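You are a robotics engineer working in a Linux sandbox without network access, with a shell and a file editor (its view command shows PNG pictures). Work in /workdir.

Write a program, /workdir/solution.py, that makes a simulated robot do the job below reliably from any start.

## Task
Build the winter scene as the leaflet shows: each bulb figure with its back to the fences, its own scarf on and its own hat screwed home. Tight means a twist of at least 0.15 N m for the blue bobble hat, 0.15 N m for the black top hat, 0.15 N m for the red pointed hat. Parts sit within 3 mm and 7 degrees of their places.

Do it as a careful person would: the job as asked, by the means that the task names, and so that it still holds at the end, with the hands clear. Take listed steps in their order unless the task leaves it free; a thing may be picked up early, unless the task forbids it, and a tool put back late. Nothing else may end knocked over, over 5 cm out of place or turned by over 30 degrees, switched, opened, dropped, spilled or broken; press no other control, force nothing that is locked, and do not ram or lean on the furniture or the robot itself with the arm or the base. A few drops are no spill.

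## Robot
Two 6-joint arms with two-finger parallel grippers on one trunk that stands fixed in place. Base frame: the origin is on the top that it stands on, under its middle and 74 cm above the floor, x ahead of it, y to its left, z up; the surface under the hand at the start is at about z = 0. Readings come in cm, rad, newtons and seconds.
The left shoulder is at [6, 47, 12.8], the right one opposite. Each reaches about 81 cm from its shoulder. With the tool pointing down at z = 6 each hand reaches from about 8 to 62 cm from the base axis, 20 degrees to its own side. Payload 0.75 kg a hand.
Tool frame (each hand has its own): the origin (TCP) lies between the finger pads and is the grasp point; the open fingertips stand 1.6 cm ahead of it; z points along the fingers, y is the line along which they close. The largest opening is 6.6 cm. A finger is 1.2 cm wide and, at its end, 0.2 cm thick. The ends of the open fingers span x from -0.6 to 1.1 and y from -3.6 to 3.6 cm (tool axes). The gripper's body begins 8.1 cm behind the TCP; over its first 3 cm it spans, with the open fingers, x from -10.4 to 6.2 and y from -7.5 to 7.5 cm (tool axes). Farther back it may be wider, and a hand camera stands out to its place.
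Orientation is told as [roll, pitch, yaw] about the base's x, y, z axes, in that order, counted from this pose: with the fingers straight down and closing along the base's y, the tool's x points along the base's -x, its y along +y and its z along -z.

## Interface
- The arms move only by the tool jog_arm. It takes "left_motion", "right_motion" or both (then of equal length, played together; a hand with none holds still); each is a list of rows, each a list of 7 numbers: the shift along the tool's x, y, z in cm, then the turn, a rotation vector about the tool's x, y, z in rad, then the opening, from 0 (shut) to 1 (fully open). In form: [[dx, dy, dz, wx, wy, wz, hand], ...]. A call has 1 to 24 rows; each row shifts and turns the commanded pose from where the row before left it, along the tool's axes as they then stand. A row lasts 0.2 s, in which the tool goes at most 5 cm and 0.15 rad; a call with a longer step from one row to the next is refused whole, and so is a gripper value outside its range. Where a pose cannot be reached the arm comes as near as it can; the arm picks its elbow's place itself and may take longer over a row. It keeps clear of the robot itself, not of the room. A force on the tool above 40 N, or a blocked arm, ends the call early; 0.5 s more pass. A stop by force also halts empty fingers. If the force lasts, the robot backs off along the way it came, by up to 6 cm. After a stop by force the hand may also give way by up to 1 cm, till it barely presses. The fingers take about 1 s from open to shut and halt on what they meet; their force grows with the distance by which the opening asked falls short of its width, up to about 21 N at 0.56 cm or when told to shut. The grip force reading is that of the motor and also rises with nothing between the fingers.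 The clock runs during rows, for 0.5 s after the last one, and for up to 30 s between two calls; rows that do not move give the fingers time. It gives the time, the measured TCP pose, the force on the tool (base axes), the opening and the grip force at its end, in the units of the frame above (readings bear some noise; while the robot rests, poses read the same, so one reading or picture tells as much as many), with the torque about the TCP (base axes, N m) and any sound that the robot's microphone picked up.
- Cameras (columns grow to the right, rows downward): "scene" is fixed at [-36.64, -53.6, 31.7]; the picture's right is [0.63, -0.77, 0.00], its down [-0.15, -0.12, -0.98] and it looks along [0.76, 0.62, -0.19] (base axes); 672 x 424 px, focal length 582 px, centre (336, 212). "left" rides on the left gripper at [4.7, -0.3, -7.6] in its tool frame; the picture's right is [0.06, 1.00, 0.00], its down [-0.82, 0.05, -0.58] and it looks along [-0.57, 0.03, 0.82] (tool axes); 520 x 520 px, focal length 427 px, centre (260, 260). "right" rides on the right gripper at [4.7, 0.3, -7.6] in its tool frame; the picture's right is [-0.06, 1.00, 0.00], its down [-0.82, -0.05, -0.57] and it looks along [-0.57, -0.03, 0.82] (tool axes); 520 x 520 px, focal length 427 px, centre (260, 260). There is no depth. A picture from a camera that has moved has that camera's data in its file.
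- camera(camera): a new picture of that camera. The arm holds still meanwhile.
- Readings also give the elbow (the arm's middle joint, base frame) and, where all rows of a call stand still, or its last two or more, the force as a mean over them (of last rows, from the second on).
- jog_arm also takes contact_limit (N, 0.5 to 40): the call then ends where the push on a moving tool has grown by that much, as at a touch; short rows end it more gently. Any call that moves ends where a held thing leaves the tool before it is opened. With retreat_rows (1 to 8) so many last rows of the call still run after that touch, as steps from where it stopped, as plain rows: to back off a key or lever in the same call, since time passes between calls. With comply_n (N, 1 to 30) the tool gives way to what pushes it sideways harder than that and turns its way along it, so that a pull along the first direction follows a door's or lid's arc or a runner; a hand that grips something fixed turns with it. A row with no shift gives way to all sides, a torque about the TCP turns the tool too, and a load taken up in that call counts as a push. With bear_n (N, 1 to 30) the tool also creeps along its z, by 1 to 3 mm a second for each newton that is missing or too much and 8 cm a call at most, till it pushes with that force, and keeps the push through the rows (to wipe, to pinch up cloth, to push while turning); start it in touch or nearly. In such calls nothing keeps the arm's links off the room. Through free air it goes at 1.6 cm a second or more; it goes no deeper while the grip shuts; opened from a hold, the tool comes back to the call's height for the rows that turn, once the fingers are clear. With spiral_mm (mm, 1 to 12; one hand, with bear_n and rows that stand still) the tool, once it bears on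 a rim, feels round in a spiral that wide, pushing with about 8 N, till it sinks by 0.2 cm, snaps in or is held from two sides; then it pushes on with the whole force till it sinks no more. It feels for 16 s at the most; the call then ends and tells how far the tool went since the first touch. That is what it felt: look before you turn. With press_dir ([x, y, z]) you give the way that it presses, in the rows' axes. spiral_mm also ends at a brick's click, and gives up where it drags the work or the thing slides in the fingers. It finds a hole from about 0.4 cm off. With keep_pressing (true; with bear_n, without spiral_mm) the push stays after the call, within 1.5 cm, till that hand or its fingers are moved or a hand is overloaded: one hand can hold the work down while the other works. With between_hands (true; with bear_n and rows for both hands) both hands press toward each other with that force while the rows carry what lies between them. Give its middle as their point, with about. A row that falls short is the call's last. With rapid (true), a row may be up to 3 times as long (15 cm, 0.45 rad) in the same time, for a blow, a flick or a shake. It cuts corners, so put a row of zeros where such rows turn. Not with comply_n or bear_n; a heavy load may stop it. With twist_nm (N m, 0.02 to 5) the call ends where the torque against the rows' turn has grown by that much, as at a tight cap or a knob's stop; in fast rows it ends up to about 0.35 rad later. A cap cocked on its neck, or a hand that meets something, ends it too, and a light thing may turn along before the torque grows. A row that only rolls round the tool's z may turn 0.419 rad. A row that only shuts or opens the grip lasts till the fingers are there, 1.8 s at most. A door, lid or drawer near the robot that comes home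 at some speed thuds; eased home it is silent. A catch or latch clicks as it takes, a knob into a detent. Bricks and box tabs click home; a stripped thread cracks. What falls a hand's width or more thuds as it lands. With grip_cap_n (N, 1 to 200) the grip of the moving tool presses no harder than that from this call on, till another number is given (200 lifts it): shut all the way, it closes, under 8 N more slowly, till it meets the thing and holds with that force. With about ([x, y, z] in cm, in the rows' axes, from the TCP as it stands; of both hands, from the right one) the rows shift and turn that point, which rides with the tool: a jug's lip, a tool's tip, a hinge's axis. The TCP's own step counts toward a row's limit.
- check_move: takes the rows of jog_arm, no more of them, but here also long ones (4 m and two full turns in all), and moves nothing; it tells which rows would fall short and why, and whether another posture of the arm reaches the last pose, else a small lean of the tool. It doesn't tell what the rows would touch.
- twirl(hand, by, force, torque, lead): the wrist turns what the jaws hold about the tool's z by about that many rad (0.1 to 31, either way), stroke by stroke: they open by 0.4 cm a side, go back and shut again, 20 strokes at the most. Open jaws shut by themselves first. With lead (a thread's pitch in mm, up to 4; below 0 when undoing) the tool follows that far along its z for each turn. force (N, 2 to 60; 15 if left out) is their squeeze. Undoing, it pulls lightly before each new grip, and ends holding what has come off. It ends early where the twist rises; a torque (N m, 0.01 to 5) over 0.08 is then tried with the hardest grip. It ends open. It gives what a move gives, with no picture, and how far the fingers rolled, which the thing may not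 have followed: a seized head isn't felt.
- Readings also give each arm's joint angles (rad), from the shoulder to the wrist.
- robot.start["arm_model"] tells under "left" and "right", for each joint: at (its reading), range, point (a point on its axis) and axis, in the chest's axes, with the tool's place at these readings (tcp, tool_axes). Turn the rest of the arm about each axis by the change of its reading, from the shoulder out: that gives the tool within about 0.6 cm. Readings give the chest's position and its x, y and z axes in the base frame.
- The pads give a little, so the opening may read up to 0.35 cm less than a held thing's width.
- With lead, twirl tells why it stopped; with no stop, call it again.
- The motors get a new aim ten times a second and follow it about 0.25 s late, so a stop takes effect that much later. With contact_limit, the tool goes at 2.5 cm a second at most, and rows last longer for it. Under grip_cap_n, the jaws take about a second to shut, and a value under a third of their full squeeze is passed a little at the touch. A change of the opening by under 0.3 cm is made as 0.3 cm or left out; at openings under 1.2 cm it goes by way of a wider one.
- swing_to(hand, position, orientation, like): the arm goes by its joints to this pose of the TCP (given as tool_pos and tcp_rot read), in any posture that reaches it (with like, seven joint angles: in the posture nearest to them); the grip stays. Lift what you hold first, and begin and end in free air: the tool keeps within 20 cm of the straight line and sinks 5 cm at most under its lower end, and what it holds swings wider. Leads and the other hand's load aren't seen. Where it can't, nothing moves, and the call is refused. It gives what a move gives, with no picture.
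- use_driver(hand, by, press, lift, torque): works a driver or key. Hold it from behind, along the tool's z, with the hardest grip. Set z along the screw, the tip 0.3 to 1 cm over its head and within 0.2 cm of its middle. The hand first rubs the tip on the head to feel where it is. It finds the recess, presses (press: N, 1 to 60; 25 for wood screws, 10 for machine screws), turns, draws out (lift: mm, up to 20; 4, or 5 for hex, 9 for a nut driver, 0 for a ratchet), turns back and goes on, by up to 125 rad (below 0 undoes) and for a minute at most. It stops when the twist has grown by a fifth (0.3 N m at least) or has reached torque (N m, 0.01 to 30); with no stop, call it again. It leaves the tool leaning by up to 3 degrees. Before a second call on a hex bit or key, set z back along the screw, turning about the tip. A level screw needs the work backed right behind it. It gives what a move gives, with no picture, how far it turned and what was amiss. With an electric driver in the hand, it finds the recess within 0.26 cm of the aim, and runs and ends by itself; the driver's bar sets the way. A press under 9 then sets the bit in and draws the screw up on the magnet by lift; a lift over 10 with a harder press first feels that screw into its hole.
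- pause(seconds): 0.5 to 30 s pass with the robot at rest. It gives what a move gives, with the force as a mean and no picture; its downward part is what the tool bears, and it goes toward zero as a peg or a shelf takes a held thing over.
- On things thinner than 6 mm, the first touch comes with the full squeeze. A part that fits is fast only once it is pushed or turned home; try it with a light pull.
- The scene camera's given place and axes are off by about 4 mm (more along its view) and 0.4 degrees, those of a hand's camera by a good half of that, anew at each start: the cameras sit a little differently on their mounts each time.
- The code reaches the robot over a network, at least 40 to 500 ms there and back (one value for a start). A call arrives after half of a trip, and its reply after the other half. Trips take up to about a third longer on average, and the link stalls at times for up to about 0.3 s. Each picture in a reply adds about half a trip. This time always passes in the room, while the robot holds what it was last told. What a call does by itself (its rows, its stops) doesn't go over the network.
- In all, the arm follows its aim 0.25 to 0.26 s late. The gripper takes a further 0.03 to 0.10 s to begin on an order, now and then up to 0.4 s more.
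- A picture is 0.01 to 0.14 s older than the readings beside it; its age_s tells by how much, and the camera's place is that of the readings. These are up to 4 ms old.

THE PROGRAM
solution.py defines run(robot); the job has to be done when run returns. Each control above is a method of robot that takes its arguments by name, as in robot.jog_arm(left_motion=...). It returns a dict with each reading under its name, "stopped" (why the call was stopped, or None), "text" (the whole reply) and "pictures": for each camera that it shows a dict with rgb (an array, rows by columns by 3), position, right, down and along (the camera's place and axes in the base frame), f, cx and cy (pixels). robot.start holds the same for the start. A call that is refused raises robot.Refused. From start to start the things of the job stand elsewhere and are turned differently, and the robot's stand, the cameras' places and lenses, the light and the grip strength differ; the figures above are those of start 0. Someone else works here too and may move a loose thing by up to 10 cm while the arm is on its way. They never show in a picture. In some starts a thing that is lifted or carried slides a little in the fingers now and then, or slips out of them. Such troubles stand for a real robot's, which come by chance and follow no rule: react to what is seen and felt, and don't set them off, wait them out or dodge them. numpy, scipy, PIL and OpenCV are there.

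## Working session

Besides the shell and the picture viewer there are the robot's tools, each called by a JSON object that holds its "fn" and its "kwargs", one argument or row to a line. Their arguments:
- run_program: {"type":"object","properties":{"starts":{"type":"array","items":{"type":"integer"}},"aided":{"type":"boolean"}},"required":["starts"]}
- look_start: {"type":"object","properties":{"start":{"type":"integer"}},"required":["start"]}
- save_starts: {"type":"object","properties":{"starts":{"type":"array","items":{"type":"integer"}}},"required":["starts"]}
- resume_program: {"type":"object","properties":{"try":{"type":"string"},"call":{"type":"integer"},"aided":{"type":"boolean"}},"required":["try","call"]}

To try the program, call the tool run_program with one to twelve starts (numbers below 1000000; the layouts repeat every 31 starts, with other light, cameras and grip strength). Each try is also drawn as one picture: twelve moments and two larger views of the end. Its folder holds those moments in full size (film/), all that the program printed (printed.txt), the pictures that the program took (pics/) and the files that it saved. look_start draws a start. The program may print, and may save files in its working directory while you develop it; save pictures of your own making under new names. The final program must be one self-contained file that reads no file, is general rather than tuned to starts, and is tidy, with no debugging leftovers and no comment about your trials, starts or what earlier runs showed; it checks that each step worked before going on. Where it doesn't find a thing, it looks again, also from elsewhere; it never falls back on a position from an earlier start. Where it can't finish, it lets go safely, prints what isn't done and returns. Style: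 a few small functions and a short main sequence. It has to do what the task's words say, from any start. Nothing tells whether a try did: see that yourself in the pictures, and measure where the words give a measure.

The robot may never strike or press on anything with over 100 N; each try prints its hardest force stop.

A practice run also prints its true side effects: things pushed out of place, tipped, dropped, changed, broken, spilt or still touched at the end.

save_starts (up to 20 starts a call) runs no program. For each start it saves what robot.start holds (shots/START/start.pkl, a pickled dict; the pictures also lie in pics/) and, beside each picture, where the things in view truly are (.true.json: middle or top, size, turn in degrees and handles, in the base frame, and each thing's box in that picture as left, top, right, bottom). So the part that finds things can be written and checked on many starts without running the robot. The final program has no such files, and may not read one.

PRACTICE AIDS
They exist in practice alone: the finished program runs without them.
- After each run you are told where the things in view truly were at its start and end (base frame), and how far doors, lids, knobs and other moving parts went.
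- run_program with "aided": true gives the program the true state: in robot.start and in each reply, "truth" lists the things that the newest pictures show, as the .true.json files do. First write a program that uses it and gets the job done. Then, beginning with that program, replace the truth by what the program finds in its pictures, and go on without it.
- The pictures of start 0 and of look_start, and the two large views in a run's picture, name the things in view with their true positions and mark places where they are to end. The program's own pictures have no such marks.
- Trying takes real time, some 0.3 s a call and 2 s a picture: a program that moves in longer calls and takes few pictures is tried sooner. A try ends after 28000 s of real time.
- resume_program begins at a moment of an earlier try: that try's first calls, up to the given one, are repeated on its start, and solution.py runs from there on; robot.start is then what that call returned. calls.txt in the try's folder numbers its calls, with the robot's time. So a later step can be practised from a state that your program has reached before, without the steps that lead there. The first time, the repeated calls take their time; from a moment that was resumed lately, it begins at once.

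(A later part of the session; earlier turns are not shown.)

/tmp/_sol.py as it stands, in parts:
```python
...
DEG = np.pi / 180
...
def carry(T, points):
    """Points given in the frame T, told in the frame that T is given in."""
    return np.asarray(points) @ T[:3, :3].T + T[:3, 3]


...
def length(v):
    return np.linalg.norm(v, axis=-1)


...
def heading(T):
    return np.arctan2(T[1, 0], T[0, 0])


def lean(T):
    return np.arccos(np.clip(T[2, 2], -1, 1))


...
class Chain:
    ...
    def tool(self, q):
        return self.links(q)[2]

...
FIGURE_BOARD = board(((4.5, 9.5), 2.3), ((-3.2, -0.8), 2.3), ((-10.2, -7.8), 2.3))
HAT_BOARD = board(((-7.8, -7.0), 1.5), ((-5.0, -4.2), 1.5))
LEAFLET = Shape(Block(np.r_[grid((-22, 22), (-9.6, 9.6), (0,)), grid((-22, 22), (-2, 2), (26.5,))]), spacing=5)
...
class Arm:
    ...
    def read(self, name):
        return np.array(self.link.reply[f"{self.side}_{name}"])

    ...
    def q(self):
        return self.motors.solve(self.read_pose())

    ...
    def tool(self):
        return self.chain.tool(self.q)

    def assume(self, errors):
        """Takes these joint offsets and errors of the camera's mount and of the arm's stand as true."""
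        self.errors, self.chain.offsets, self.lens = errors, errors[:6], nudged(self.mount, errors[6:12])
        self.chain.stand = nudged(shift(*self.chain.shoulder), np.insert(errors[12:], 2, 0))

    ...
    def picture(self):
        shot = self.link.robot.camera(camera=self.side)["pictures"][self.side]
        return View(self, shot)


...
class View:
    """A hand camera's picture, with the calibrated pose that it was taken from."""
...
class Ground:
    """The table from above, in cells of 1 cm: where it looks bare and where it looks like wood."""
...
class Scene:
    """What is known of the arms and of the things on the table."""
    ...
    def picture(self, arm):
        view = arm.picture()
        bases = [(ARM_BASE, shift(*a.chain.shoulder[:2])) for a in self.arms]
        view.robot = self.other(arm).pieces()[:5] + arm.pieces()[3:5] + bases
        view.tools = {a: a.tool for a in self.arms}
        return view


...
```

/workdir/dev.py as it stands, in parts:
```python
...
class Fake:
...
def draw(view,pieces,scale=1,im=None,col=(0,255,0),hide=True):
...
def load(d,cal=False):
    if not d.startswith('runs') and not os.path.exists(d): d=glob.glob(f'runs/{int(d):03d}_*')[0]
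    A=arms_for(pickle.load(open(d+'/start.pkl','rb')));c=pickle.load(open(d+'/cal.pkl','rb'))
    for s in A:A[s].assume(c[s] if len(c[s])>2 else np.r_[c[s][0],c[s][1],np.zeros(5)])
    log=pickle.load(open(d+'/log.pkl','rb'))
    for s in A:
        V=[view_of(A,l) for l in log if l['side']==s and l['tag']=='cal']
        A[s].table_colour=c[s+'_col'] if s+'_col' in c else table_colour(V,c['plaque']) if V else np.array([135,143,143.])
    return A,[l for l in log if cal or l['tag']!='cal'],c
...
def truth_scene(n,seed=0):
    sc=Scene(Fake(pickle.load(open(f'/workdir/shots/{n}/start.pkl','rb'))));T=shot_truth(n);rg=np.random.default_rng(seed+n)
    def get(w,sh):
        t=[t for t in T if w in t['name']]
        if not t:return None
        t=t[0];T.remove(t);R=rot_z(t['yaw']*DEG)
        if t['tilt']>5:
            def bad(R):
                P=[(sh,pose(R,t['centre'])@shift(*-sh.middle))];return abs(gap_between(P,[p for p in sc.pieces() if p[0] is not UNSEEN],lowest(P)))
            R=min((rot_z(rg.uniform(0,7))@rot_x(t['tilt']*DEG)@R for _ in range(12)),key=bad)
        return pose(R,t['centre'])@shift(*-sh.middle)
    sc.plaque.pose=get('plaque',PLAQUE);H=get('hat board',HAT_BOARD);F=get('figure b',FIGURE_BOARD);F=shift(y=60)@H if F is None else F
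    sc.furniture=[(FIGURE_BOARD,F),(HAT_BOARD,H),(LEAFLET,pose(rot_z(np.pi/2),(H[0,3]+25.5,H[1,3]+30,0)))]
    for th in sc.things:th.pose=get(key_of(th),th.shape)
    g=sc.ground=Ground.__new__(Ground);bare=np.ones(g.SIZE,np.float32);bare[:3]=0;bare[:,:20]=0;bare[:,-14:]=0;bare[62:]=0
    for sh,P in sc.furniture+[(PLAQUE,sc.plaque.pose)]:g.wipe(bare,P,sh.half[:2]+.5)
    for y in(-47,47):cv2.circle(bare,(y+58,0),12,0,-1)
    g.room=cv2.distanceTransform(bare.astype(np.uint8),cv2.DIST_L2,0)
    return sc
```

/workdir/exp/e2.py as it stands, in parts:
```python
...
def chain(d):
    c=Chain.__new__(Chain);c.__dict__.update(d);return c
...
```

```bash
cd /workdir; for s in 32 36 38 43; do echo "#### $s"; awk '/review/{n++} n==1' runs/038_start$s/out.txt | grep -v MOVED | cut -c1-140 | head -24; done
```

```text
#### 32
 2024  review
 2030   plaque 182 None
 2038   plaque 183 None
 2062   near penguin [185, 186, 187, 188] m0.63(l-0.08 s0.71 n166) face Terr[-0.    0.02  0.01] tilt 0/0 yaw-0 | d[ 0.05 -0.    0.11] t0.0 y
 2062   near snowman [185, 186, 187, 188] m0.51(l-0.11 s0.62 n156) face Terr[ 0.05  0.01 -0.22] tilt 0/0 yaw-4 | d[ 0.05  0.03 -0.13] t0.0 y
 2062   near elf [185, 186, 187, 188] m0.47(l0.05 s0.57 n109) face Terr[ 0.03 -0.1  -0.2 ] tilt 0/0 yaw-4 | d[ 0.03  0.06 -0.12] t0.0 y-5.7
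 2062   near yellow scarf [185, 186, 187, 188] m0.97(l0.20 s0.77 n179) Terr[-0.05  0.02  0.08] tilt 0/2 
 2062   near red scarf [185, 186, 187, 188] m1.14(l0.41 s0.73 n218) Terr[-0.02  0.02 -0.01] tilt 0/1 
 2062   near purple scarf [185, 186, 187, 188] m0.99(l0.15 s0.84 n171) Terr[ 0.1  -0.08 -0.02] tilt 0/1 
 2062   near bobble hat [185, 186, 187, 188] m1.20(l0.49 s0.71 n249) Terr[-0.09  0.06 -0.02] tilt 0/0 
 2062   near top hat [185, 186, 187, 188] m1.06(l0.43 s0.64 n215) Terr[ 0.06 -0.   -0.02] tilt 0/0 
 2062   near pointed hat [185, 186, 187, 188] m1.17(l0.54 s0.63 n154) Terr[ 0.06 -0.07 -0.06] tilt 0/0 
 2062   near left fence [185, 186, 187, 188] m0.84(l0.18 s0.65 n423) Terr[ 9.34 -1.81  0.08] tilt 0/0 yaw-0 | d[-0.03  0.03  0.11] t0.0 y-0.
 2062   near right fence [185, 186, 187, 188] m0.90(l0.24 s0.65 n326) Terr[0.1  0.01 0.08] tilt 0/0 yaw0 | d[-0.    0.06  0.1 ] t0.0 y0.1
 2062   near left tree [185, 186, 187, 188] m1.07(l0.28 s0.79 n186) Terr[24.51 -4.89 -0.09] tilt 0/0 | d[-0.01  0.05 -0.05] t0.0 y0.0
 2062   near right tree [185, 186, 187, 188] m0.94(l0.19 s0.75 n168) Terr[ 0.06 -0.06 -0.04] tilt 0/0 | d[ 0.01 -0.1  -0.02] t0.0 y-0.0
 2062  == penguin 3 cpu167 real1333 mem278 call914
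 2084   near  [189, 190] m0.35(l-0.08 s0.60 n105) face Terr[0.02 0.09 0.05] tilt 0/0 yaw-1 | d[ 0.04 -0.07  0.14] t0.0 y-2.9
 2084   find penguin [189, 190] m0.29(l0.08 s0.39 n81) face Terr[ 0.37 -0.42 -0.25] tilt 8/0 yaw3
 2097   near  [189, 190, 191] m0.47(l-0.11 s0.61 n142) face Terr[0.04 0.07 0.01] tilt 0/0 yaw0 | d[ 0.02 -0.06  0.11] t0.0 y-1.9
 2097   find penguin [189, 190, 191] m0.66(l0.12 s0.56 n145) face Terr[-0.14  0.16  0.05] tilt 9/0 yaw-0
 2097   plan left p0 @[ 0.   0.  10.2] in
 2122   last 192 m-0.04(l-0.14 s0.65 n22) [0.04 0.06 0.  ] Terr[-0.1   0.21  0.06] tilt 9/0 yaw-0
Trying again: the fingers have missed the penguin.
#### 36
 1943  review
 1975   near penguin [173, 174, 175, 176] m0.14(l-0.10 s0.49 n73) Terr[ 0.67 -0.11 -0.68] tilt 15/0 yaw-3 | d[ 0.37 -1.01 -0.4 ] t15.0 y-4.1
 1975   near snowman [173, 174, 175, 176] m0.54(l-0.08 s0.64 n143) face Terr[ 0.08 -0.04 -0.25] tilt 0/0 yaw-3 | d[ 0.02 -0.01 -0.18] t0.0 y
 1975   near elf [173, 174, 175, 176] m0.66(l-0.02 s0.68 n155) face Terr[0.1  0.19 0.08] tilt 0/0 yaw-1 | d[-0.04 -0.08  0.15] t0.0 y-2.0
 1975   near yellow scarf [173, 174, 175, 176] m0.79(l0.10 s0.80 n131) Terr[ 0.01 -0.14 -0.11] tilt 0/2 
 1975   near red scarf [173, 174, 175, 176] m1.20(l0.48 s0.72 n164) Terr[ 0.02 -0.04 -0.1 ] tilt 6/3 
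 1975   near purple scarf [173, 174, 175, 176] m0.99(l0.17 s0.82 n180) Terr[0.05 0.17 0.05] tilt 0/1 
 1975   near bobble hat [173, 174, 175, 176] m1.19(l0.53 s0.66 n156) Terr[-0.05 -0.14 -0.03] tilt 0/0 
 1975   near top hat [173, 174, 175, 176] m1.31(l0.56 s0.75 n215) Terr[ 0.05 -0.02 -0.02] tilt 0/0 
 1975   near pointed hat [173, 174, 175, 176] m1.26(l0.56 s0.70 n224) Terr[ 0.04  0.15 -0.09] tilt 0/0 
 1975   near left fence [173, 174, 175, 176] m0.90(l0.23 s0.68 n448) Terr[ 0.   -0.08  0.06] tilt 0/0 yaw-1 | d[ 0.05 -0.01  0.08] t0.0 y0.1
 1975   near right fence [173, 174, 175, 176] m0.87(l0.22 s0.65 n414) Terr[-9.25 -1.33  0.1 ] tilt 0/0 yaw-0 | d[-0.01 -0.03  0.11] t0.0 y0.
 1975   near left tree [173, 174, 175, 176] m1.18(l0.47 s0.71 n207) Terr[-0.07 -0.15 -0.05] tilt 0/0 | d[ 0.1   0.1  -0.03] t0.0 y1.5
 1975   near right tree [173, 174, 175, 176] m1.11(l0.38 s0.73 n176) Terr[ 0.01  0.12 -0.06] tilt 0/0 | d[-0.02 -0.12 -0.05] t0.0 y-6.1
 1975  == penguin 3 cpu150 real1231 mem279 call859
 1997   near  [177, 178] m0.35(l-0.16 s0.57 n133) Terr[ 0.11 -0.44  0.07] tilt 14/0 yaw-9 | d[ 0.04 -1.04  0.31] t14.0 y-10.1
 1997   find penguin [177, 178] m0.50(l0.10 s0.55 n108) face Terr[0.2  0.06 0.05] tilt 10/0 yaw6
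 2004   near  [177, 178, 179] m0.54(l-0.07 s0.61 n149) face Terr[ 0.02 -0.05  0.04] tilt 0/0 yaw-3 | d[ 0.   -0.05  0.12] t0.0 y-4.4
 2004   find penguin [177, 178, 179] m0.72(l0.10 s0.62 n150) face Terr[ 0.02 -0.05  0.04] tilt 0/0 yaw-3
 2004  == snowman 3 cpu157 real1251 mem279 call865
 2020   near  [180, 181] m0.44(l0.04 s0.61 n98) Terr[ 0.05  0.05 -0.28] tilt 6/0 yaw5 | d[-0.16  0.46 -0.17] t6.0 y3.2
 2020   find snowman [180, 181] m0.48(l0.06 s0.62 n102) face Terr[ 0.14 -0.04 -0.23] tilt 0/0 yaw2
 2029   near  [180, 181, 182] m0.53(l-0.08 s0.67 n137) face Terr[ 0.13 -0.04 -0.23] tilt 0/0 yaw1 | d[-0.03 -0.01 -0.15] t0.0 y-0.3
 2029   find snowman [180, 181, 182] m0.68(l0.10 s0.65 n133) face Terr[ 0.12 -0.04 -0.23] tilt 0/0 yaw1
#### 38
 1261  review
 1280   near penguin [134, 135, 136, 137] m0.38(l-0.11 s0.68 n107) Terr[0.19 0.06 0.2 ] tilt 7/0 yaw-8 | d[ 0.43 -0.24  0.26] t6.7 y-9.5
 1280   near snowman [134, 135, 136, 137] m0.74(l-0.01 s0.75 n347) face Terr[-0.02  0.04 -0.19] tilt 0/0 yaw2 | d[-0.04  0.06 -0.15] t0.1 y2
 1280   near elf [134, 135, 136, 137] m0.94(l0.18 s0.76 n244) Terr[-0.05 -0.09 -0.12] tilt 0/0 yaw-7 | d[ 0.02  0.04 -0.07] t0.1 y-6.6
 1280   near yellow scarf [134, 135, 136, 137] m0.88(l0.06 s0.82 n161) Terr[ 0.05 -0.03 -0.07] tilt 0/2 
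 1280   near red scarf [134, 135, 136, 137] m0.90(l0.18 s0.72 n206) Terr[ 0.02  0.03 -0.06] tilt 0/1 
 1280   near purple scarf [134, 135, 136, 137] m1.00(l0.11 s0.89 n192) Terr[-0.   -0.03 -0.07] tilt 0/2 | d[-0.12 -0.08 -0.05] t0.1 y-4.6
 1280   near bobble hat [134, 135, 136, 137] m1.17(l0.57 s0.61 n216) Terr[0.11 0.   0.02] tilt 0/0 
 1280  == penguin 3 cpu121 real901 mem300 call595
 1296   near  [138, 139] m0.39(l-0.05 s0.61 n109) Terr[ 0.09 -0.04  0.  ] tilt 0/0 yaw13 | d[0.02 0.07 0.03] t0.1 y11.0
 1296   find penguin [138, 139] m0.40(l0.16 s0.41 n89) Terr[0.6  0.31 0.53] tilt 0/0 yaw8
 1306   near  [138, 139, 140] m0.56(l-0.02 s0.58 n174) face Terr[ 0.17 -0.1  -0.01] tilt 5/0 yaw-5 | d[-0.21 -0.27  0.04] t5.1 y-6.9
 1306   find penguin [138, 139, 140] m0.72(l0.16 s0.56 n166) face Terr[ 0.09 -0.04  0.  ] tilt 0/0 yaw3
 1306  == snowman 3 cpu127 real917 mem300 call602
 1319   near  [141, 142] m0.66(l0.01 s0.65 n172) face Terr[ 0.06 -0.01 -0.18] tilt 0/0 yaw-5 | d[ 0.01  0.15 -0.14] t0.1 y-4.7
 1319   find snowman [141, 142] m0.62(l-0.03 s0.65 n175) face Terr[ 0.06 -0.01 -0.18] tilt 0/0 yaw-6
 1326   near  [141, 142, 143] m0.66(l0.00 s0.66 n268) face Terr[ 0.06 -0.01 -0.19] tilt 0/0 yaw-7 | d[ 0.01  0.14 -0.15] t0.1 y-6.3
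 1326   find snowman [141, 142, 143] m0.60(l-0.06 s0.66 n269) face Terr[ 0.05 -0.01 -0.19] tilt 0/0 yaw-7
 1326  == yellow scarf 4 cpu132 real929 mem300 call609
 1336   near  [144, 145] m0.70(l0.14 s0.73 n116) Terr[-0.01 -0.02 -0.07] tilt 0/2 | d[-0.    0.02 -0.1 ] t0.1 y3.3
 1346   near  [144, 145, 146] m0.88(l0.14 s0.74 n178) Terr[-0.01 -0.02 -0.06] tilt 0/2 | d[-0.01  0.03 -0.09] t0.1 y3.5
 1346  == red scarf 3 cpu134 real939 mem300 call616
 1356   near  [147, 148] m0.81(l0.28 s0.70 n113) Terr[ 0.07  0.05 -0.02] tilt 0/1 | d[-0.06  0.16 -0.04] t0.1 y-0.0
 1356  == bobble hat 4 cpu134 real943 mem300 call621
#### 43
  877  review
  901   near penguin [116, 117, 118, 119] m0.61(l0.02 s0.59 n198) face Terr[-0.16 -0.06 -0.14] tilt 0/0 yaw-5 | d[ 0.   -0.02 -0.09] t0.0 y-
  901   near snowman [116, 117, 118, 119] m0.79(l0.09 s0.69 n284) face Terr[-0.04 -0.04 -0.19] tilt 0/0 yaw-1 | d[-0.07  0.01 -0.13] t0.0 y-
  901   near elf [116, 117, 118, 119] m0.79(l0.10 s0.69 n211) face Terr[-0.02 -0.03 -0.19] tilt 0/0 yaw-0 | d[-0.07 -0.07 -0.13] t0.0 y-0.2
  901   near yellow scarf [116, 117, 118, 119] m1.13(l0.22 s0.91 n224) Terr[-0.09  0.05 -0.05] tilt 0/1 
  901   near red scarf [116, 117, 118, 119] m1.10(l0.29 s0.82 n252) Terr[-0.08 -0.   -0.07] tilt 0/3 | d[-0.06  0.1  -0.02] t0.3 y0.0
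  901   near purple scarf [116, 117, 118, 119] m0.99(l0.19 s0.80 n177) Terr[-0.07 -0.01 -0.07] tilt 0/2 | d[-0.04 -0.05 -0.02] t0.5 y-1.1
  901  == penguin 3 cpu109 real741 mem299 call437
  914   near  [120, 121] m0.61(l0.02 s0.58 n155) face Terr[-0.07  0.04 -0.11] tilt 0/0 yaw-5 | d[-0.12 -0.09 -0.06] t0.0 y-5.3
  914   find penguin [120, 121] m0.64(l0.07 s0.57 n153) face Terr[-0.07  0.04 -0.12] tilt 0/0 yaw-6
  924   near  [120, 121, 122] m0.61(l0.09 s0.52 n206) face Terr[ 0.07 -0.03 -0.11] tilt 0/0 yaw-0 | d[-0.23  0.02 -0.06] t0.0 y-0.4
  924   find penguin [120, 121, 122] m0.39(l0.07 s0.34 n141) face Terr[ 0.24 -0.23  0.07] tilt 10/0 yaw-5
  924  == yellow scarf 3 cpu113 real755 mem299 call444
  935   near  [123, 124] m0.82(l0.19 s0.77 n124) Terr[-0.04 -0.01 -0.02] tilt 0/1 | d[ 0.    0.12 -0.02] t0.0 y-0.2
  935  == top hat 1 cpu113 real761 mem299 call449
  946   near  [125, 126] m1.11(l0.40 s0.74 n142) Terr[ 0.28 -0.    0.14] tilt 0/0 
  946   plan right p30 @[-0.   0.   1.6] in
  953   last 127 m-0.00(l-0.14 s0.45 n45) [-0.04  0.05  0.01] Terr[0.24 0.04 0.15] tilt 0/0
  958   grasp right 3.45 [-0.06  0.    0.16]
  980   base s0.70 n77 d[-0.04  0.01  0.04] t0.1 y-0.0
  980   load [129, 130, 131] s0.52 n91 d[ 0.15 -0.07 -0.02] t2.5 y0.0 Tmm[-0.5 -0.2  0. ] tilt 3/1
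  990   lineup 10s d[0.01 0.03 0.2 ] t0.2 y0.4
  996   home d[-0.04 -0.02 -0.04] t0.4 y0.4 [2.1 3.7 2.7] 3.44
 1000  == top hat 2 cpu117 real803 mem299 call483
```

```bash
cd /workdir; cat > ctx.sh <<'E'
#!/bin/bash
# ctx.sh run pattern before [after] [nth]
grep -v "MOVED craft\|MOVED wooden" runs/$1/out.txt | awk -v p="$2" -v b=$3 -v a=${4:-0} -v n=${5:-1} '{L[NR]=$0} $0~p&&++c==n{m=NR} END{for(i=m-b;i<=m+a;i++)if(i in L)print substr(L[i],1,165)}' | sed 's/  */ /g'
E
chmod +x ctx.sh; for s in 39 47; do echo "## $s"; ./ctx.sh 038_start$s "Trying" 5; done; echo; ./ctx.sh 038_start38 "Trying" 7; echo; ./ctx.sh 038_start38 "does not bring" 9 3;  echo; ./ctx.sh 038_start43 "does not bring" 8 3; echo; ./ctx.sh 038_start34 "Trying" 22; echo; ./ctx.sh 038_start35 "Trying" 8 40
```

```text
## 39
 1618 near [143, 144] m0.94(l0.23 s0.71 n396) Terr[0.03 0.03 0.09] tilt 0/0 yaw-1 | d[-0.01 0.06 0.09] t0.0 y-0.2
 1618 == right fence 1 cpu129 real1073 mem277 call701
 1628 near [145, 146] m0.68(l0.24 s0.45 n231) Terr[0.16 0.68 0.96] tilt 22/3 yaw-2 
 1628 find right fence [145, 146] m0.56(l0.12 s0.44 n217) Terr[0.17 0.88 0.64] tilt 8/3 yaw-1
 1628 plan left p20 @[-3.1 0. 5. ] in
Trying again: the right fence is no longer where it was.
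## 47
 1960 near [166, 167] m0.77(l0.17 s0.61 n384) Terr[-0.08 -0.11 0.12] tilt 0/0 yaw-1 | d[-0.04 -0.08 0.12] t0.0 y-1.1
 1960 == right fence 1 cpu154 real1238 mem311 call781
 1972 near [168, 169] m0.72(l0.09 s0.62 n399) Terr[ 0.04 -0.09 0.12] tilt 0/0 yaw-0 
 1972 find right fence [168, 169] m0.55(l0.10 s0.45 n288) Terr[-0.06 -0.26 0.28] tilt 0/0 yaw-1
 1972 plan right p40 @[-3.1 0. 4.9] in
Trying again: the right fence is no longer where it was.

 1212 == bobble hat 3 cpu112 real864 mem300 call563
 1221 near [128, 129] m1.08(l0.48 s0.60 n151) Terr[0.22 0.03 0.06] tilt 0/0 | d[-0.26 0.11 0.13] t0.1 y0.9
 1221 == top hat 1 cpu113 real868 mem300 call568
 1232 near [130, 131] m1.08(l0.44 s0.71 n136) Terr[-0.4 -0.09 0.01] tilt 0/0 
 1232 plan right p20 @[0. 0. 1.6] in
 1245 last 132 m0.66(l0.34 s0.80 n59) [ 0. 0.01 -0. ] Terr[-0.4 -0.07 0.01] tilt 0/0
 1248 ease False [-1.17 0.81 2.28]
Trying again: the fingers have missed the top hat.

 2016 == right fence 1 cpu169 real1317 mem300 call924
 2027 near [193, 194] m0.56(l0.15 s0.41 n223) Terr[-0.09 -0.14 -0.26] tilt 7/0 yaw3 
 2027 find right fence [193, 194] m0.47(l0.13 s0.35 n200) Terr[-0.02 1.42 0.11] tilt 0/0 yaw2
 2027 plan left p0 @[0. 0. 5.2] in
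 2037 last 195 m0.63(l0.17 s0.60 n117) [ 0.11 -0.02 -0.01] Terr[ 0.02 -0.16 -0.27] tilt 7/0 yaw3
 2042 grasp left 0.74 [-0.06 0. -0.04]
 2078 base s0.87 n104 d[ 0.07 -0.04 0.01] t0.0 y0.1
 2078 load [197, 198, 199] s0.71 n413 d[ 0.28 -0.05 -0.19] t4.4 y-0.0 Tmm[ 0.4 -0.4 0.5] tilt 4/4 yaw1
 2085 !! jog_arm ['left_motion'] None ['left hand out of reach, approached as far as the arm can: row 1 (row 1: the arm is stretched; short by 0.4 cm and 0.0 rad)'
Trying again: the left arm does not bring the right fence over its place.
 2085 put_away
 2085 set_down
 2111 load [200, 201, 202] s0.64 n363 d[ 0.04 -0.1 0.01] t0.7 y-0.7 Tmm[ 0.5 -0.1 0.3] tilt 1/0 yaw-1

 801 near [105, 106] m1.19(l0.48 s0.71 n173) Terr[0.31 0.18 0.17] tilt 17/16 
 801 plan right p40 @[0. 0. 1.6] in
 810 last 107 m0.71(l0.34 s0.71 n78) [ 0.01 0.01 -0. ] Terr[0.32 0.19 0.17] tilt 17/16
 816 grasp right 3.34 [-0.03 0. 0.02]
 829 ease True [-0.65 -0.07 -0.83]
 838 base s0.34 n52 d[-0.04 -0.16 -0. ] t0.3 y0.0
 838 load [109, 110, 111] s0.46 n118 d[ 0.41 0. -0.06] t4.3 y-0.0 Tmm[-0.3 0.6 1.5] tilt 3/2
 844 !! jog_arm ['right_motion'] None ['right hand out of reach, approached as far as the arm can: row 2 (row 2: the arm is stretched; short by 0.9 cm and 0.0 rad
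Trying again: the right arm does not bring the bobble hat over its place.
 844 put_away
 844 set_down
 858 load [112, 113, 114] s0.52 n114 d[ 0.28 0.02 -0.07] t2.5 y0.0 Tmm[-1.4 2.2 0.4] tilt 2/1

 738 last 80 m0.54(l0.35 s0.55 n53) [-0.01 -0.14 -0. ] Terr[ 0.11 -0.15 -0.1 ] tilt 5/0
 744 grasp left 5.42 [-0.02 0. 0.01]
 772 base s0.54 n189 d[-0.02 -0.08 -0.07] t0.2 y-0.0
 772 load [82, 83, 84] s0.46 n98 d[-0.13 0.21 0.02] t5.3 y-0.0 Tmm[-1.6 0.7 0.6] tilt 6/5
 782 home d[ 0.04 -0.07 0.05] t0.1 y0.2 [-0.8 2.1 11.1] 5.42
 787 == yellow scarf 3 cpu85 real548 mem280 call310
 797 near [85, 86] m0.97(l0.17 s0.86 n139) Terr[ 0.05 -0.05 -0.09] tilt 0/0 | d[ 0.07 0.03 -0.02] t0.3 y-0.0
 797 == red scarf 1 cpu86 real554 mem280 call314
 811 near [87, 88] m1.11(l0.52 s0.64 n138) Terr[0.25 0.12 0.05] tilt 0/0 
 811 plan right p20 @[0. 0. 0.8] in
 824 last 89 m0.54(l0.42 s0.42 n40) [-0.02 -0. 0. ] Terr[0.22 0.12 0.05] tilt 0/0
 830 grasp right 5.5 [-0.11 0. 0.23]
 849 ease True [ 0.38 -0.05 -1.02]
 861 base s0.57 n190 d[-0.09 -0.01 -0.03] t0.3 y-0.0
 861 load [91, 92, 93] s0.42 n91 d[ 0.03 -0.01 0. ] t0.7 y-0.0 Tmm[0.1 2.2 0.6] tilt 1/1
 869 ease True [-0.26 0.05 0.49]
 871 home d[-0.14 -0.05 0.14] t0.9 y0.5 [-1.5 -3.4 3.4] 5.5
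 875 == red scarf 2 cpu90 real601 mem280 call347
 886 near [94, 95] m0.69(l0.19 s0.74 n102) Terr[ 0.05 -0.02 -0.03] tilt 0/1 | d[ 0.07 0. -0.01] t0.2 y-3.3
 892 near [94, 95, 96] m1.03(l0.30 s0.73 n156) Terr[ 0.06 -0.02 0.01] tilt 0/1 | d[0.06 0.03 0.03] t0.2 y7.0
 892 == purple scarf 1 cpu92 real610 mem280 call354
 1005 find purple scarf 20 m0.47(l0.15 s0.48 n101) Terr[ 0.65 -0.91 -1.24] tilt 7/0
Trying again: the purple scarf is not found.

 513 == snowman 2 cpu70 real413 mem300 call203
 527 near [60, 61] m1.09(l0.33 s0.76 n224) face Terr[ 0.06 0.05 -0.16] tilt 0/0 yaw4 | d[-0.05 -0.02 -0.11] t0.0 y4.4
 527 == elf 1 cpu71 real420 mem300 call209
 542 near [62, 63] m1.22(l0.38 s0.84 n302) face Terr[ 0.08 -0.01 0.01] tilt 104/104 
 542 plan left p100 @[-0. 0. 10.2] [56. 38. 0.]
 556 last 64 m0.21(l0.00 s0.66 n48) [-0.06 -0.08 0. ] Terr[ 0.02 -0.09 0.01] tilt 104/104
 560 !! jog_arm ['left_motion'] stopped in row 3 (left hand): the force on the tool passed its limit at 54 N (the readings are from after the stop); the commanded
 560 ease False [-0.48 0.19 2.52]
Trying again: the fingers have missed the elf.
 572 review
 601 near penguin [66, 67, 68, 69] m1.03(l0.28 s0.75 n220) face Terr[-0. -0.03 -0.11] tilt 0/0 yaw-2 | d[ 0.04 0.06 -0.06] t0.0 y-1.3
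 601 near snowman [66, 67, 68, 69] m1.21(l0.39 s0.82 n420) face Terr[-0.01 0.05 -0.13] tilt 0/0 yaw-6 | d[ 0.01 -0.05 -0.08] t0.0 y-5.3
 601 == elf 2 cpu83 real460 mem300 call235
 617 near [70, 71] m1.14(l0.34 s0.80 n282) face Terr[0.1 0.02 0.08] tilt 104/104 
 617 plan left p100 @[-0. 0. 10.2] [56. 38. 0.]
 632 last 72 m0.18(l0.00 s0.70 n39) [-0.04 -0.07 0.01] Terr[ 0.06 -0.05 0.09] tilt 104/104
 634 !! jog_arm ['left_motion'] stopped in row 4 (left hand): the force on the tool passed its limit at 53 N (the readings are from after the stop); the commanded
 634 ease False [0.71 0.17 3.67]
Trying again: the fingers have missed the elf.
 643 review
 672 near penguin [74, 75, 76, 77] m1.09(l0.31 s0.78 n227) face Terr[ 0. -0.03 -0.14] tilt 0/0 yaw-3 | d[ 0.04 0.07 -0.09] t0.0 y-2.3
 672 near snowman [74, 75, 76, 77] m1.21(l0.38 s0.83 n429) face Terr[ 0.02 0.05 -0.15] tilt 0/0 yaw-1 | d[-0.01 -0.04 -0.1 ] t0.0 y-0.1
 672 == elf 3 cpu94 real504 mem300 call261
 687 near [78, 79] m1.15(l0.36 s0.79 n280) face Terr[ 0.08 -0. 0.04] tilt 104/104 
 687 plan left p100 @[-0. 0. 10.2] [56. 38. 0.]
 702 last 80 m0.24(l0.00 s0.73 n49) [-0.01 -0.05 0.01] Terr[ 0.07 -0.05 0.05] tilt 104/104
 705 !! jog_arm ['left_motion'] stopped in row 3 (left hand): the force on the tool passed its limit at 52 N (the readings are from after the stop); the commanded
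 705 ease False [-0.19 -0.3 2.71]
Trying again: the fingers have missed the elf.
 714 review
 743 near penguin [82, 83, 84, 85] m1.05(l0.32 s0.73 n212) face Terr[-0.02 -0.05 -0.15] tilt 0/0 yaw-2 | d[ 0.07 0.07 -0.11] t0.0 y-1.4
 743 near snowman [82, 83, 84, 85] m1.27(l0.42 s0.86 n443) face Terr[ 0.02 0.05 -0.14] tilt 0/0 yaw0 | d[-0.01 -0.04 -0.09] t0.0 y0.9
 743 == elf 4 cpu106 real548 mem300 call287
 758 near [86, 87] m1.19(l0.38 s0.81 n286) face Terr[0.11 0. 0.05] tilt 104/104 
 758 plan left p100 @[-0. 0. 10.2] [56. 38. 0.]
 772 last 88 m0.18(l0.00 s0.66 n41) [-0.02 -0.05 0.01] Terr[ 0.08 -0.04 0.06] tilt 104/104
 775 !! jog_arm ['left_motion'] stopped in row 2 (left hand): the force on the tool passed its limit at 62 N (the readings are from after the stop); the commanded
 775 ease False [-0.06 -0.02 3.25]
Trying again: the fingers have missed the elf.
 784 review
 813 near penguin [90, 91, 92, 93] m1.06(l0.32 s0.75 n217) face Terr[-0.04 -0.05 -0.16] tilt 0/0 yaw-3 | d[ 0.08 0.06 -0.12] t0.0 y-2.4
 813 near snowman [90, 91, 92, 93] m1.26(l0.42 s0.84 n441) face Terr[-0.01 0.05 -0.13] tilt 0/0 yaw2 | d[ 0.02 -0.05 -0.08] t0.0 y2.5
 813 == elf 5 cpu117 real591 mem300 call313
 828 near [94, 95] m1.12(l0.35 s0.77 n285) face Terr[ 0.09 -0. 0.05] tilt 104/104 
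 828 plan left p100 @[-0. 0. 10.2] [56. 38. 0.]
 842 last 96 m0.19(l0.00 s0.68 n41) [ 0.02 -0.05 0.01] Terr[ 0.1 -0.05 0.07] tilt 104/104
 844 !! jog_arm ['left_motion'] stopped in row 3 (left hand): the force on the tool passed its limit at 52 N (the readings are from after the stop); the commanded
 846 !! jog_arm ['left_motion'] stopped in row 3 (left hand): the force on the tool passed its limit at 48 N (the readings are from after the stop); the commanded
 846 ease False [0.13 0.09 3.16]
```

```bash
cd /workdir; cat mont.py; cat > rl.py <<'E'
from dev import *
def pickles(p):
    f=open(p,'rb');L=[]
    while True:
        try:L.append(pickle.load(f))
        except EOFError:return L
class Run:
    def __init__(s,name):
        s.d=d='/workdir/runs/'+name;s.start=pickle.load(open(d+'/start.pkl','rb'));s.log=pickles(d+'/log.pkl');s.c=c=pickle.load(open(d+'/cal.pkl','rb'));s.sc=sc=Scene(Fake(s.start))
        for a in sc.arms:a.assume(c[a.side]);a.table_colour=c[a.side+'_col']
        sc.furniture=list(zip((FIGURE_BOARD,HAT_BOARD,LEAFLET),c['furniture']));sc.ground=Ground.__new__(Ground);sc.ground.room=c['room'];s.by={t.name:t for t in(sc.plaque,*sc.things)};s.G=c['G']
    def at(s,i):
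        l=s.log[i];sc=s.sc;sc.link.reply=dict(l['read'],stopped=None,text='')
        for n,(T,p) in l['things'].items():s.by[n].pose,s.by[n].placed=T,p
        for a in sc.arms:a.load,a.grip=(s.by[l['loads'][a.side][0]],l['loads'][a.side][1]) if a.side in l['loads'] else(None,None)
        return l
    def view(s,i):
        l=s.at(i);a=s.sc.arms[l['side']=='right'];a.picture=lambda:View(a,dict(l['pic'],rgb=cv2.imdecode(l['png'],1)));return s.sc.picture(a)
    def truth(s,i,w):return [(carry(s.G,t['centre']).round(2),round(t['yaw']+heading(s.G)/DEG),t['tilt']) for t in s.log[i]['truth'] or [] if w in t['name']]
    def im(s,i,names=(),pieces=()):
        v=s.view(i);P=[(s.by[n].shape,s.by[n].pose) for n in names if s.by[n].pose is not None]+list(pieces)+[(a.load.shape,a.tool@a.grip) for a in s.sc.arms if a.load]
        im=draw(v,P);cv2.putText(im,str(i),(4,20),0,.7,(0,0,255),2);return im
def sheet(ims,name,cols=3,size=400):
    ims=[cv2.resize(i,(size,size),interpolation=cv2.INTER_AREA) for i in ims];ims+=[0*ims[0]]*(-len(ims)%cols)
    cv2.imwrite('/workdir/v/'+name+'.png',np.vstack([np.hstack(ims[k:k+cols]) for k in range(0,len(ims),cols)]))
E
cat > _c.py <<'E'
from rl import *
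I=[]
r=Run('038_start39');I+=[r.im(i,['right fence']) for i in(145,147)]
r=Run('038_start47');I+=[r.im(i,['right fence']) for i in(170,)]
r=Run('038_start35');I+=[r.im(i,['elf']) for i in(62,63,64)]
r=Run('038_start38');I+=[r.im(i,['top hat']) for i in(131,132)]
r=Run('038_start34');I+=[r.im(i,['purple scarf']) for i in(98,)];print([l['tag'] for l in r.log[96:102]],r.c['things']['purple scarf'][0][:3,3],r.truth(98,'purple'))
sheet(I,'a')
E
python3 _c.py; grep "purple" runs/038_start34/out.txt | head -8 | cut -c1-150; ./ctx.sh 038_start38 "== top hat" 0 0;  grep -n "top hat" runs/038_start38/out.txt | head -5 | cut -c1-150
```

```text
import sys,cv2,numpy as np
def mont(files,cols,scale,out,labels=None):
    ims=[]
    for i,f in enumerate(files):
        im=cv2.imread(f) if isinstance(f,str) else f.copy()
        im=cv2.resize(im,None,fx=scale,fy=scale,interpolation=cv2.INTER_AREA if scale<1 else cv2.INTER_CUBIC)
        if labels: cv2.putText(im,str(labels[i]),(5,18),0,0.6,(0,0,255),2)
        ims.append(im)
    h=max(i.shape[0] for i in ims);w=max(i.shape[1] for i in ims)
    rows=(len(ims)+cols-1)//cols
    M=np.zeros((rows*h,cols*w,3),np.uint8)
    for k,im in enumerate(ims):
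        M[k//cols*h:k//cols*h+im.shape[0],k%cols*w:k%cols*w+im.shape[1]]=im
    cv2.imwrite(out,M)
if __name__=='__main__':
    out,cols,scale=sys.argv[1],int(sys.argv[2]),float(sys.argv[3])
    fs=sys.argv[4:]
    mont(fs,cols,scale,out,[f.split('/')[-1][:-4] for f in fs])
  219   find purple scarf 38 m0.36(l0.00 s0.36 n155) Terr[32.25 12.24 -1.1 ] tilt 0/0
  892  == purple scarf 1 cpu92 real610 mem280 call354
 1005   find purple scarf 20 m0.47(l0.15 s0.48 n101) Terr[ 0.65 -0.91 -1.24] tilt 7/0
Trying again: the purple scarf is not found.
 1111  == purple scarf 2 cpu107 real725 mem280 call438
 1222   find purple scarf 20 m1.37(l0.58 s0.79 n394) Terr[0.27 0.13 0.05] tilt 0/0
 1309  == purple scarf 3 cpu117 real830 mem280 call523
 2518   near purple scarf [249, 250, 251, 252] m1.15(l0.24 s0.91 n193) Terr[ 0.1   0.05 -0.05] tilt 0/0 
 1221 == top hat 1 cpu113 real868 mem300 call568
13:  202   find top hat 38 m1.24(l0.40 s0.83 n394) Terr[-0.38 -0.05 -0.04] tilt 0/0
133: 1221  == top hat 1 cpu113 real868 mem300 call568
138:Trying again: the fingers have missed the top hat.
181: 1573  == top hat 2 cpu140 real1060 mem300 call719
191: 1646  == top hat 3 cpu144 real1100 mem300 call755Traceback (most recent call last):
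  File "/workdir/_c.py", line 7, in <module>
    r=Run('038_start34');I+=[r.im(i,['purple scarf']) for i in(98,)];print([l['tag'] for l in r.log[96:102]],r.c['things']['purple scarf'][0][:3,3],r.truth(98,'purple'))
                                                                                                             ~~~~~~~~~~~~~~~~~~~~~~~~~~~~~~~~^^^^^^
TypeError: 'NoneType' object is not subscriptable
```

View /workdir/v/a.png

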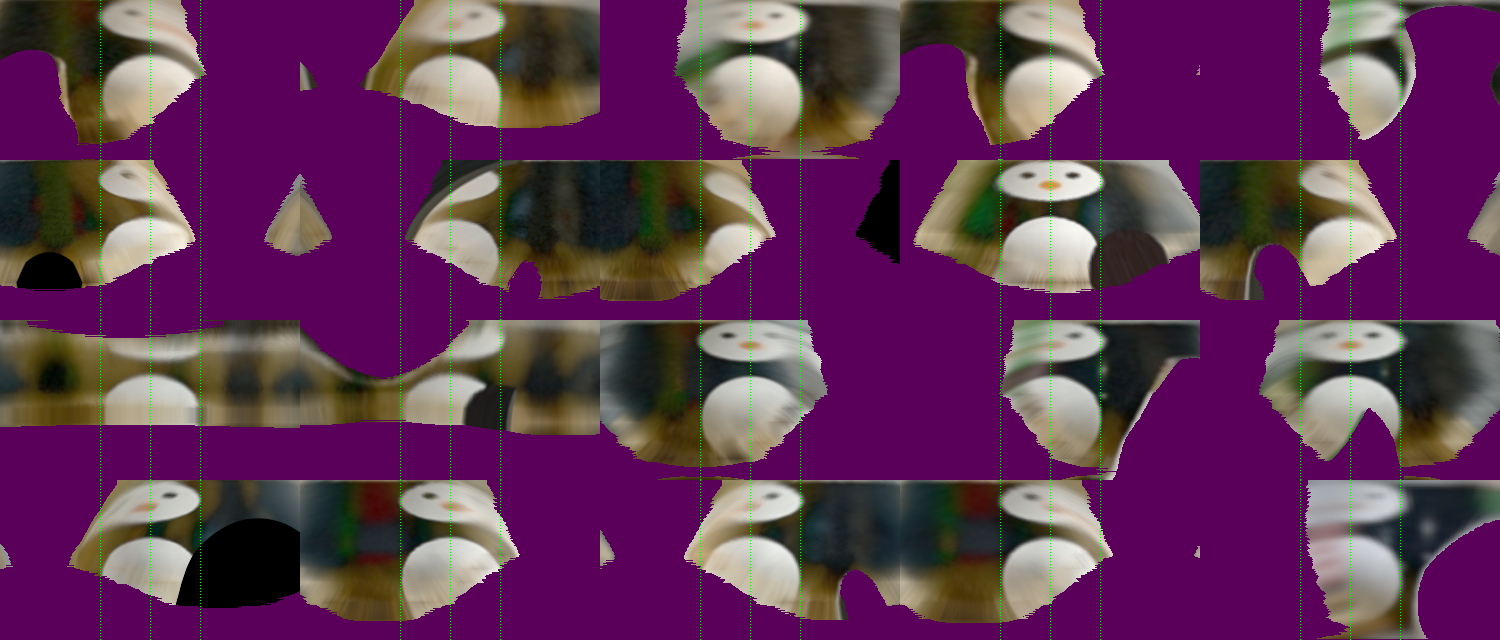

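```bash
cd /workdir; sed -i "s/;print(\[l\['tag.*//" _c.py; sed -i "s/for i in(98,)/for i in(100,)/" _c.py; python3 _c.py
```

```text
(no output)
```

View /workdir/v/a.png

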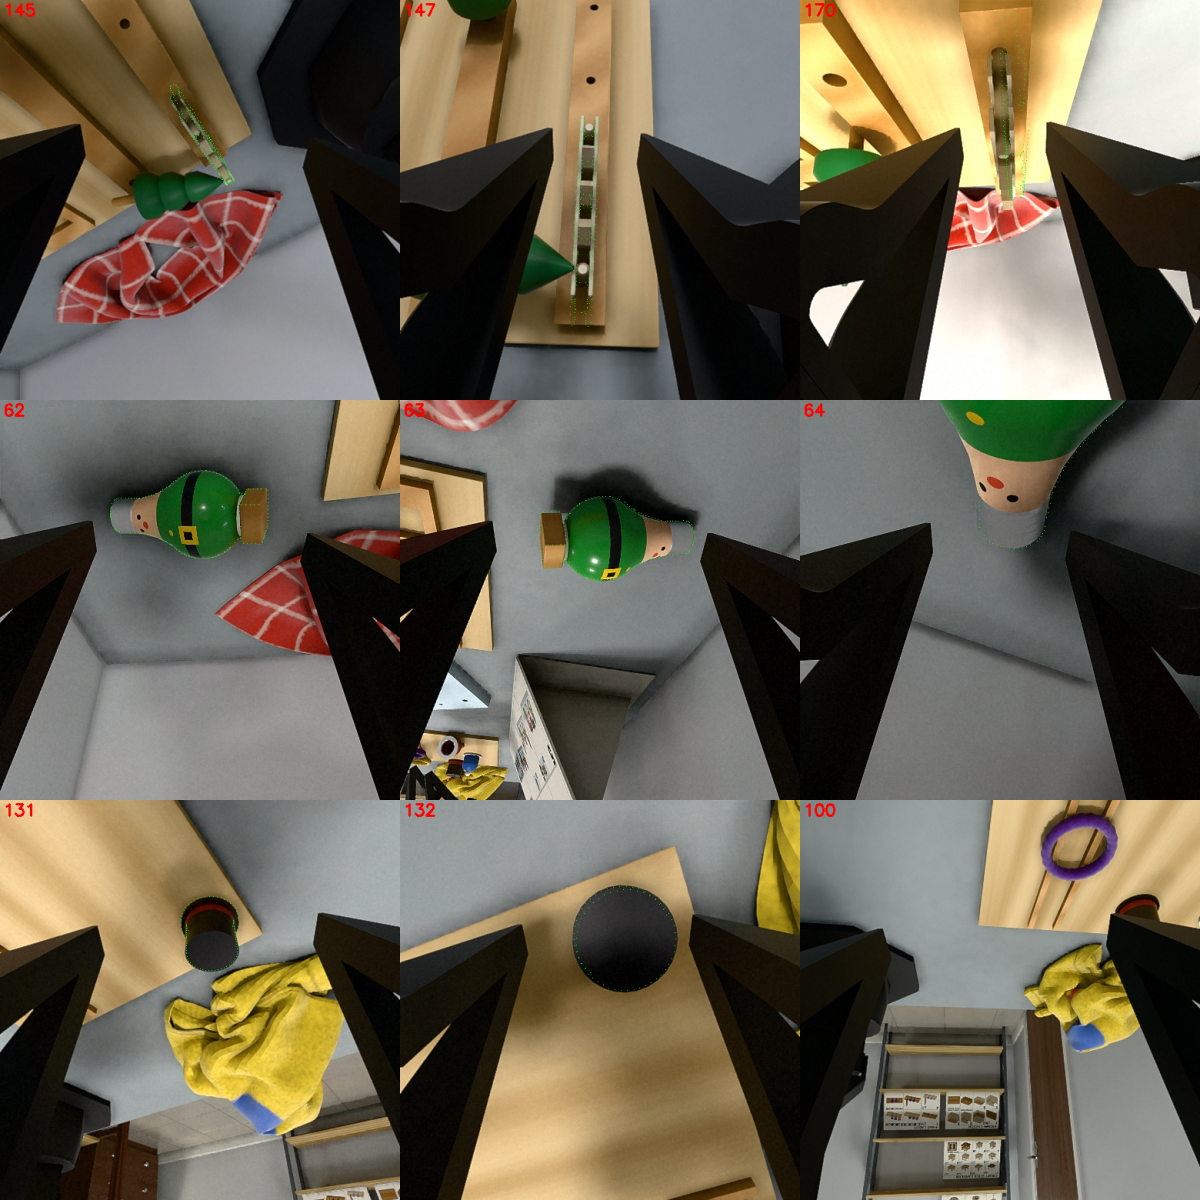

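```bash
cd /workdir; cat > _c.py <<'E'
from rl import *
D=[]
for s in(32,34,35,36,38,39,43,47):
    r=Run('038_start%d'%s)
    for i,l in enumerate(r.log):
        r.at(i)
        for a in r.sc.arms:D.append((a.q[2]-a.chain.crook,length(a.read('force')),a.q[4]))
    for S,i,k in((35,64,0),(38,199,0),(43,111,1),(38,132,1)):
        if S==s:r.at(i);a=r.sc.arms[k];print(s,a.q,'bend',a.q[2]-a.chain.crook,a.read('force'),a.tool[:3,3],lean(a.tool)/DEG,a.offsets/DEG)
D=np.unique(np.array(D).round(3),axis=0);print(a.chain.upper,a.chain.fore,a.chain.hand,a.chain.crook)
for lo,hi in((0,.3),(.3,.4),(.4,.5),(.5,.6),(.6,.8),(.8,1.2),(1.2,3)):
    m=(D[:,0]>=lo)&(D[:,0]<hi)
    if m.any():print(lo,hi,m.sum(),np.percentile(D[m,1],[50,90,100]))
for lo,hi in((0,.35),(.35,.5),(.5,.8),(.8,3)):
    m=(D[:,2]>=lo)&(D[:,2]<hi)&(D[:,0]>.8)
    if m.any():print('w',lo,hi,m.sum(),np.percentile(D[m,1],[50,90,100]))
E
python3 _c.py; grep -h "!! jog" runs/038*/out.txt | cut -c1-230 | grep -v "limit at [56]" | head; grep -h "^ *[0-9]* *ease" runs/038*/out.txt | wc -l;  grep -h "^ *[0-9]* *ease" runs/038*/out.txt | awk '{$1="";print}' | tr -d '\n' | cut -c1-1500
```

```text
 2238   !! jog_arm ['left_motion'] stopped in row 8 (left hand): the arm was blocked; the commanded pose is now the measured one ["left hand out of reach, approached as far as the arm can: row 7 (row 7: the arm would meet the robo
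 2239  !! jog_arm ['left_motion'] None ['left hand out of reach, approached as far as the arm can: row 1 (row 1: joint 5 at its end (1 is at the shoulder); short by 2.9 cm and 0.07 rad)']
 2240  !! jog_arm ['left_motion'] None ['left hand out of reach, approached as far as the arm can: row 1 (row 1: joint 5 at its end (1 is at the shoulder); short by 2.4 cm and 0.07 rad)']
 4197   !! jog_arm ['left_motion'] stopped in row 1 (left hand): the held thing left the tool; the commanded pose is now the measured one []
  580   !! jog_arm ['right_motion'] None ["right hand out of reach, approached as far as the arm can: row 5 (row 5: the arm would meet the robot's body; short by 1.4 cm and 0.017 rad)"]
  846   !! jog_arm ['left_motion'] stopped in row 3 (left hand): the force on the tool passed its limit at 48 N (the readings are from after the stop); the commanded pose is now the measured one []
 2085   !! jog_arm ['left_motion'] None ['left hand out of reach, approached as far as the arm can: row 1 (row 1: the arm is stretched; short by 0.4 cm and 0.0 rad)']
  844   !! jog_arm ['right_motion'] None ['right hand out of reach, approached as far as the arm can: row 2 (row 2: the arm is stretched; short by 0.9 cm and 0.0 rad)']
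 2393   !! jog_arm ['right_motion'] None ["right hand out of reach, approached as far as the arm can: row 9 (row 9: the arm would meet the robot's body; short by 0.3 cm and 0.052 rad)"]
72
 ease True [ 0.15 0.03 -0.53] ease True [ 0.22 -0.12 -0.78] ease True [ 0.06 -0. 0.51] ease True [ 0.3 -0.13 -0.73] ease True [ 0.09 -0.18 -0.69] ease True [0.3 0.09 0.37] ease True [ 0.19 -0.05 0.49] ease True [-0.42 -0.04 0.24] ease True [ 0.22 0.06 -0.65] ease True [-0.37 0.11 -0.47] ease True [0.16 0.18 0.42] ease True [0.31 0.16 0.44] ease True [ 0.1 -0.16 0.57] ease True [ 0.38 -0.05 -1.02] ease True [-0.26 0.05 0.49] ease True [ 0.39 -0.11 -0.98] ease False [-0.43 -0.02 1.25] ease True [ 0.33 -0.1 -0.39] ease False [ 0.42 -0.18 -1.06] ease True [0.01 0.37 0.39] ease True [-0.03 0.26 0.45] ease True [ 0.15 -0.4 0.19] ease False [-0.48 0.19 2.52] ease False [0.71 0.17 3.67] ease False [-0.19 -0.3 2.71] ease False [-0.06 -0.02 3.25] ease False [0.13 0.09 3.16] ease False [-0.34 -0.21 2.72] ease True [ 0.04 -0.4 -0.31] ease True [ 0.26 -0.56 0. ] ease True [ 0.14 -0.03 -0.74] ease True [ 0.23 -0.18 0.35] ease True [ 0.08 0.02 -0.61] ease True [0.14 0.23 0.49] ease True [ 0.15 0.18 -0.97] ease True [-0.12 -0.08 0.47] ease True [ 0.39 0.12 -0.81] ease True [-0.18 0. -0.52] ease False [-1.17 0.81 2.28] ease True [-0.07 0.12 0.53] ease True [ 0.32 -0.08 -0.79] ease True [ 0.22 -0.33 -0.24] ease True [-0.07 0.07 -0.8 ] ease True [-0.5 -0.11 -0.64] ease True [ 0.31 0.34 -0.03] ease True [ 0.12 0.18 -0.65] ease True [ 0.09 -0.04 -0.6 ] ease True [-0.04 0.24 0.58] ease True [ 0.06 -0.08 -0.49] ease False [-0.08 0.72 3.12] ease False [0.44 0.61 3.03] ease True [ 0.28 -0.26 0.32] eaTraceback (most recent call last):
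  File "/workdir/_c.py", line 9, in <module>
    if S==s:r.at(i);a=r.sc.arms[k];print(s,a.q,'bend',a.q[2]-a.chain.crook,a.read('force'),a.tool[:3,3],lean(a.tool)/DEG,a.offsets/DEG)
                                                                                                                         ^^^^^^^^^
AttributeError: 'Arm' object has no attribute 'offsets'
```

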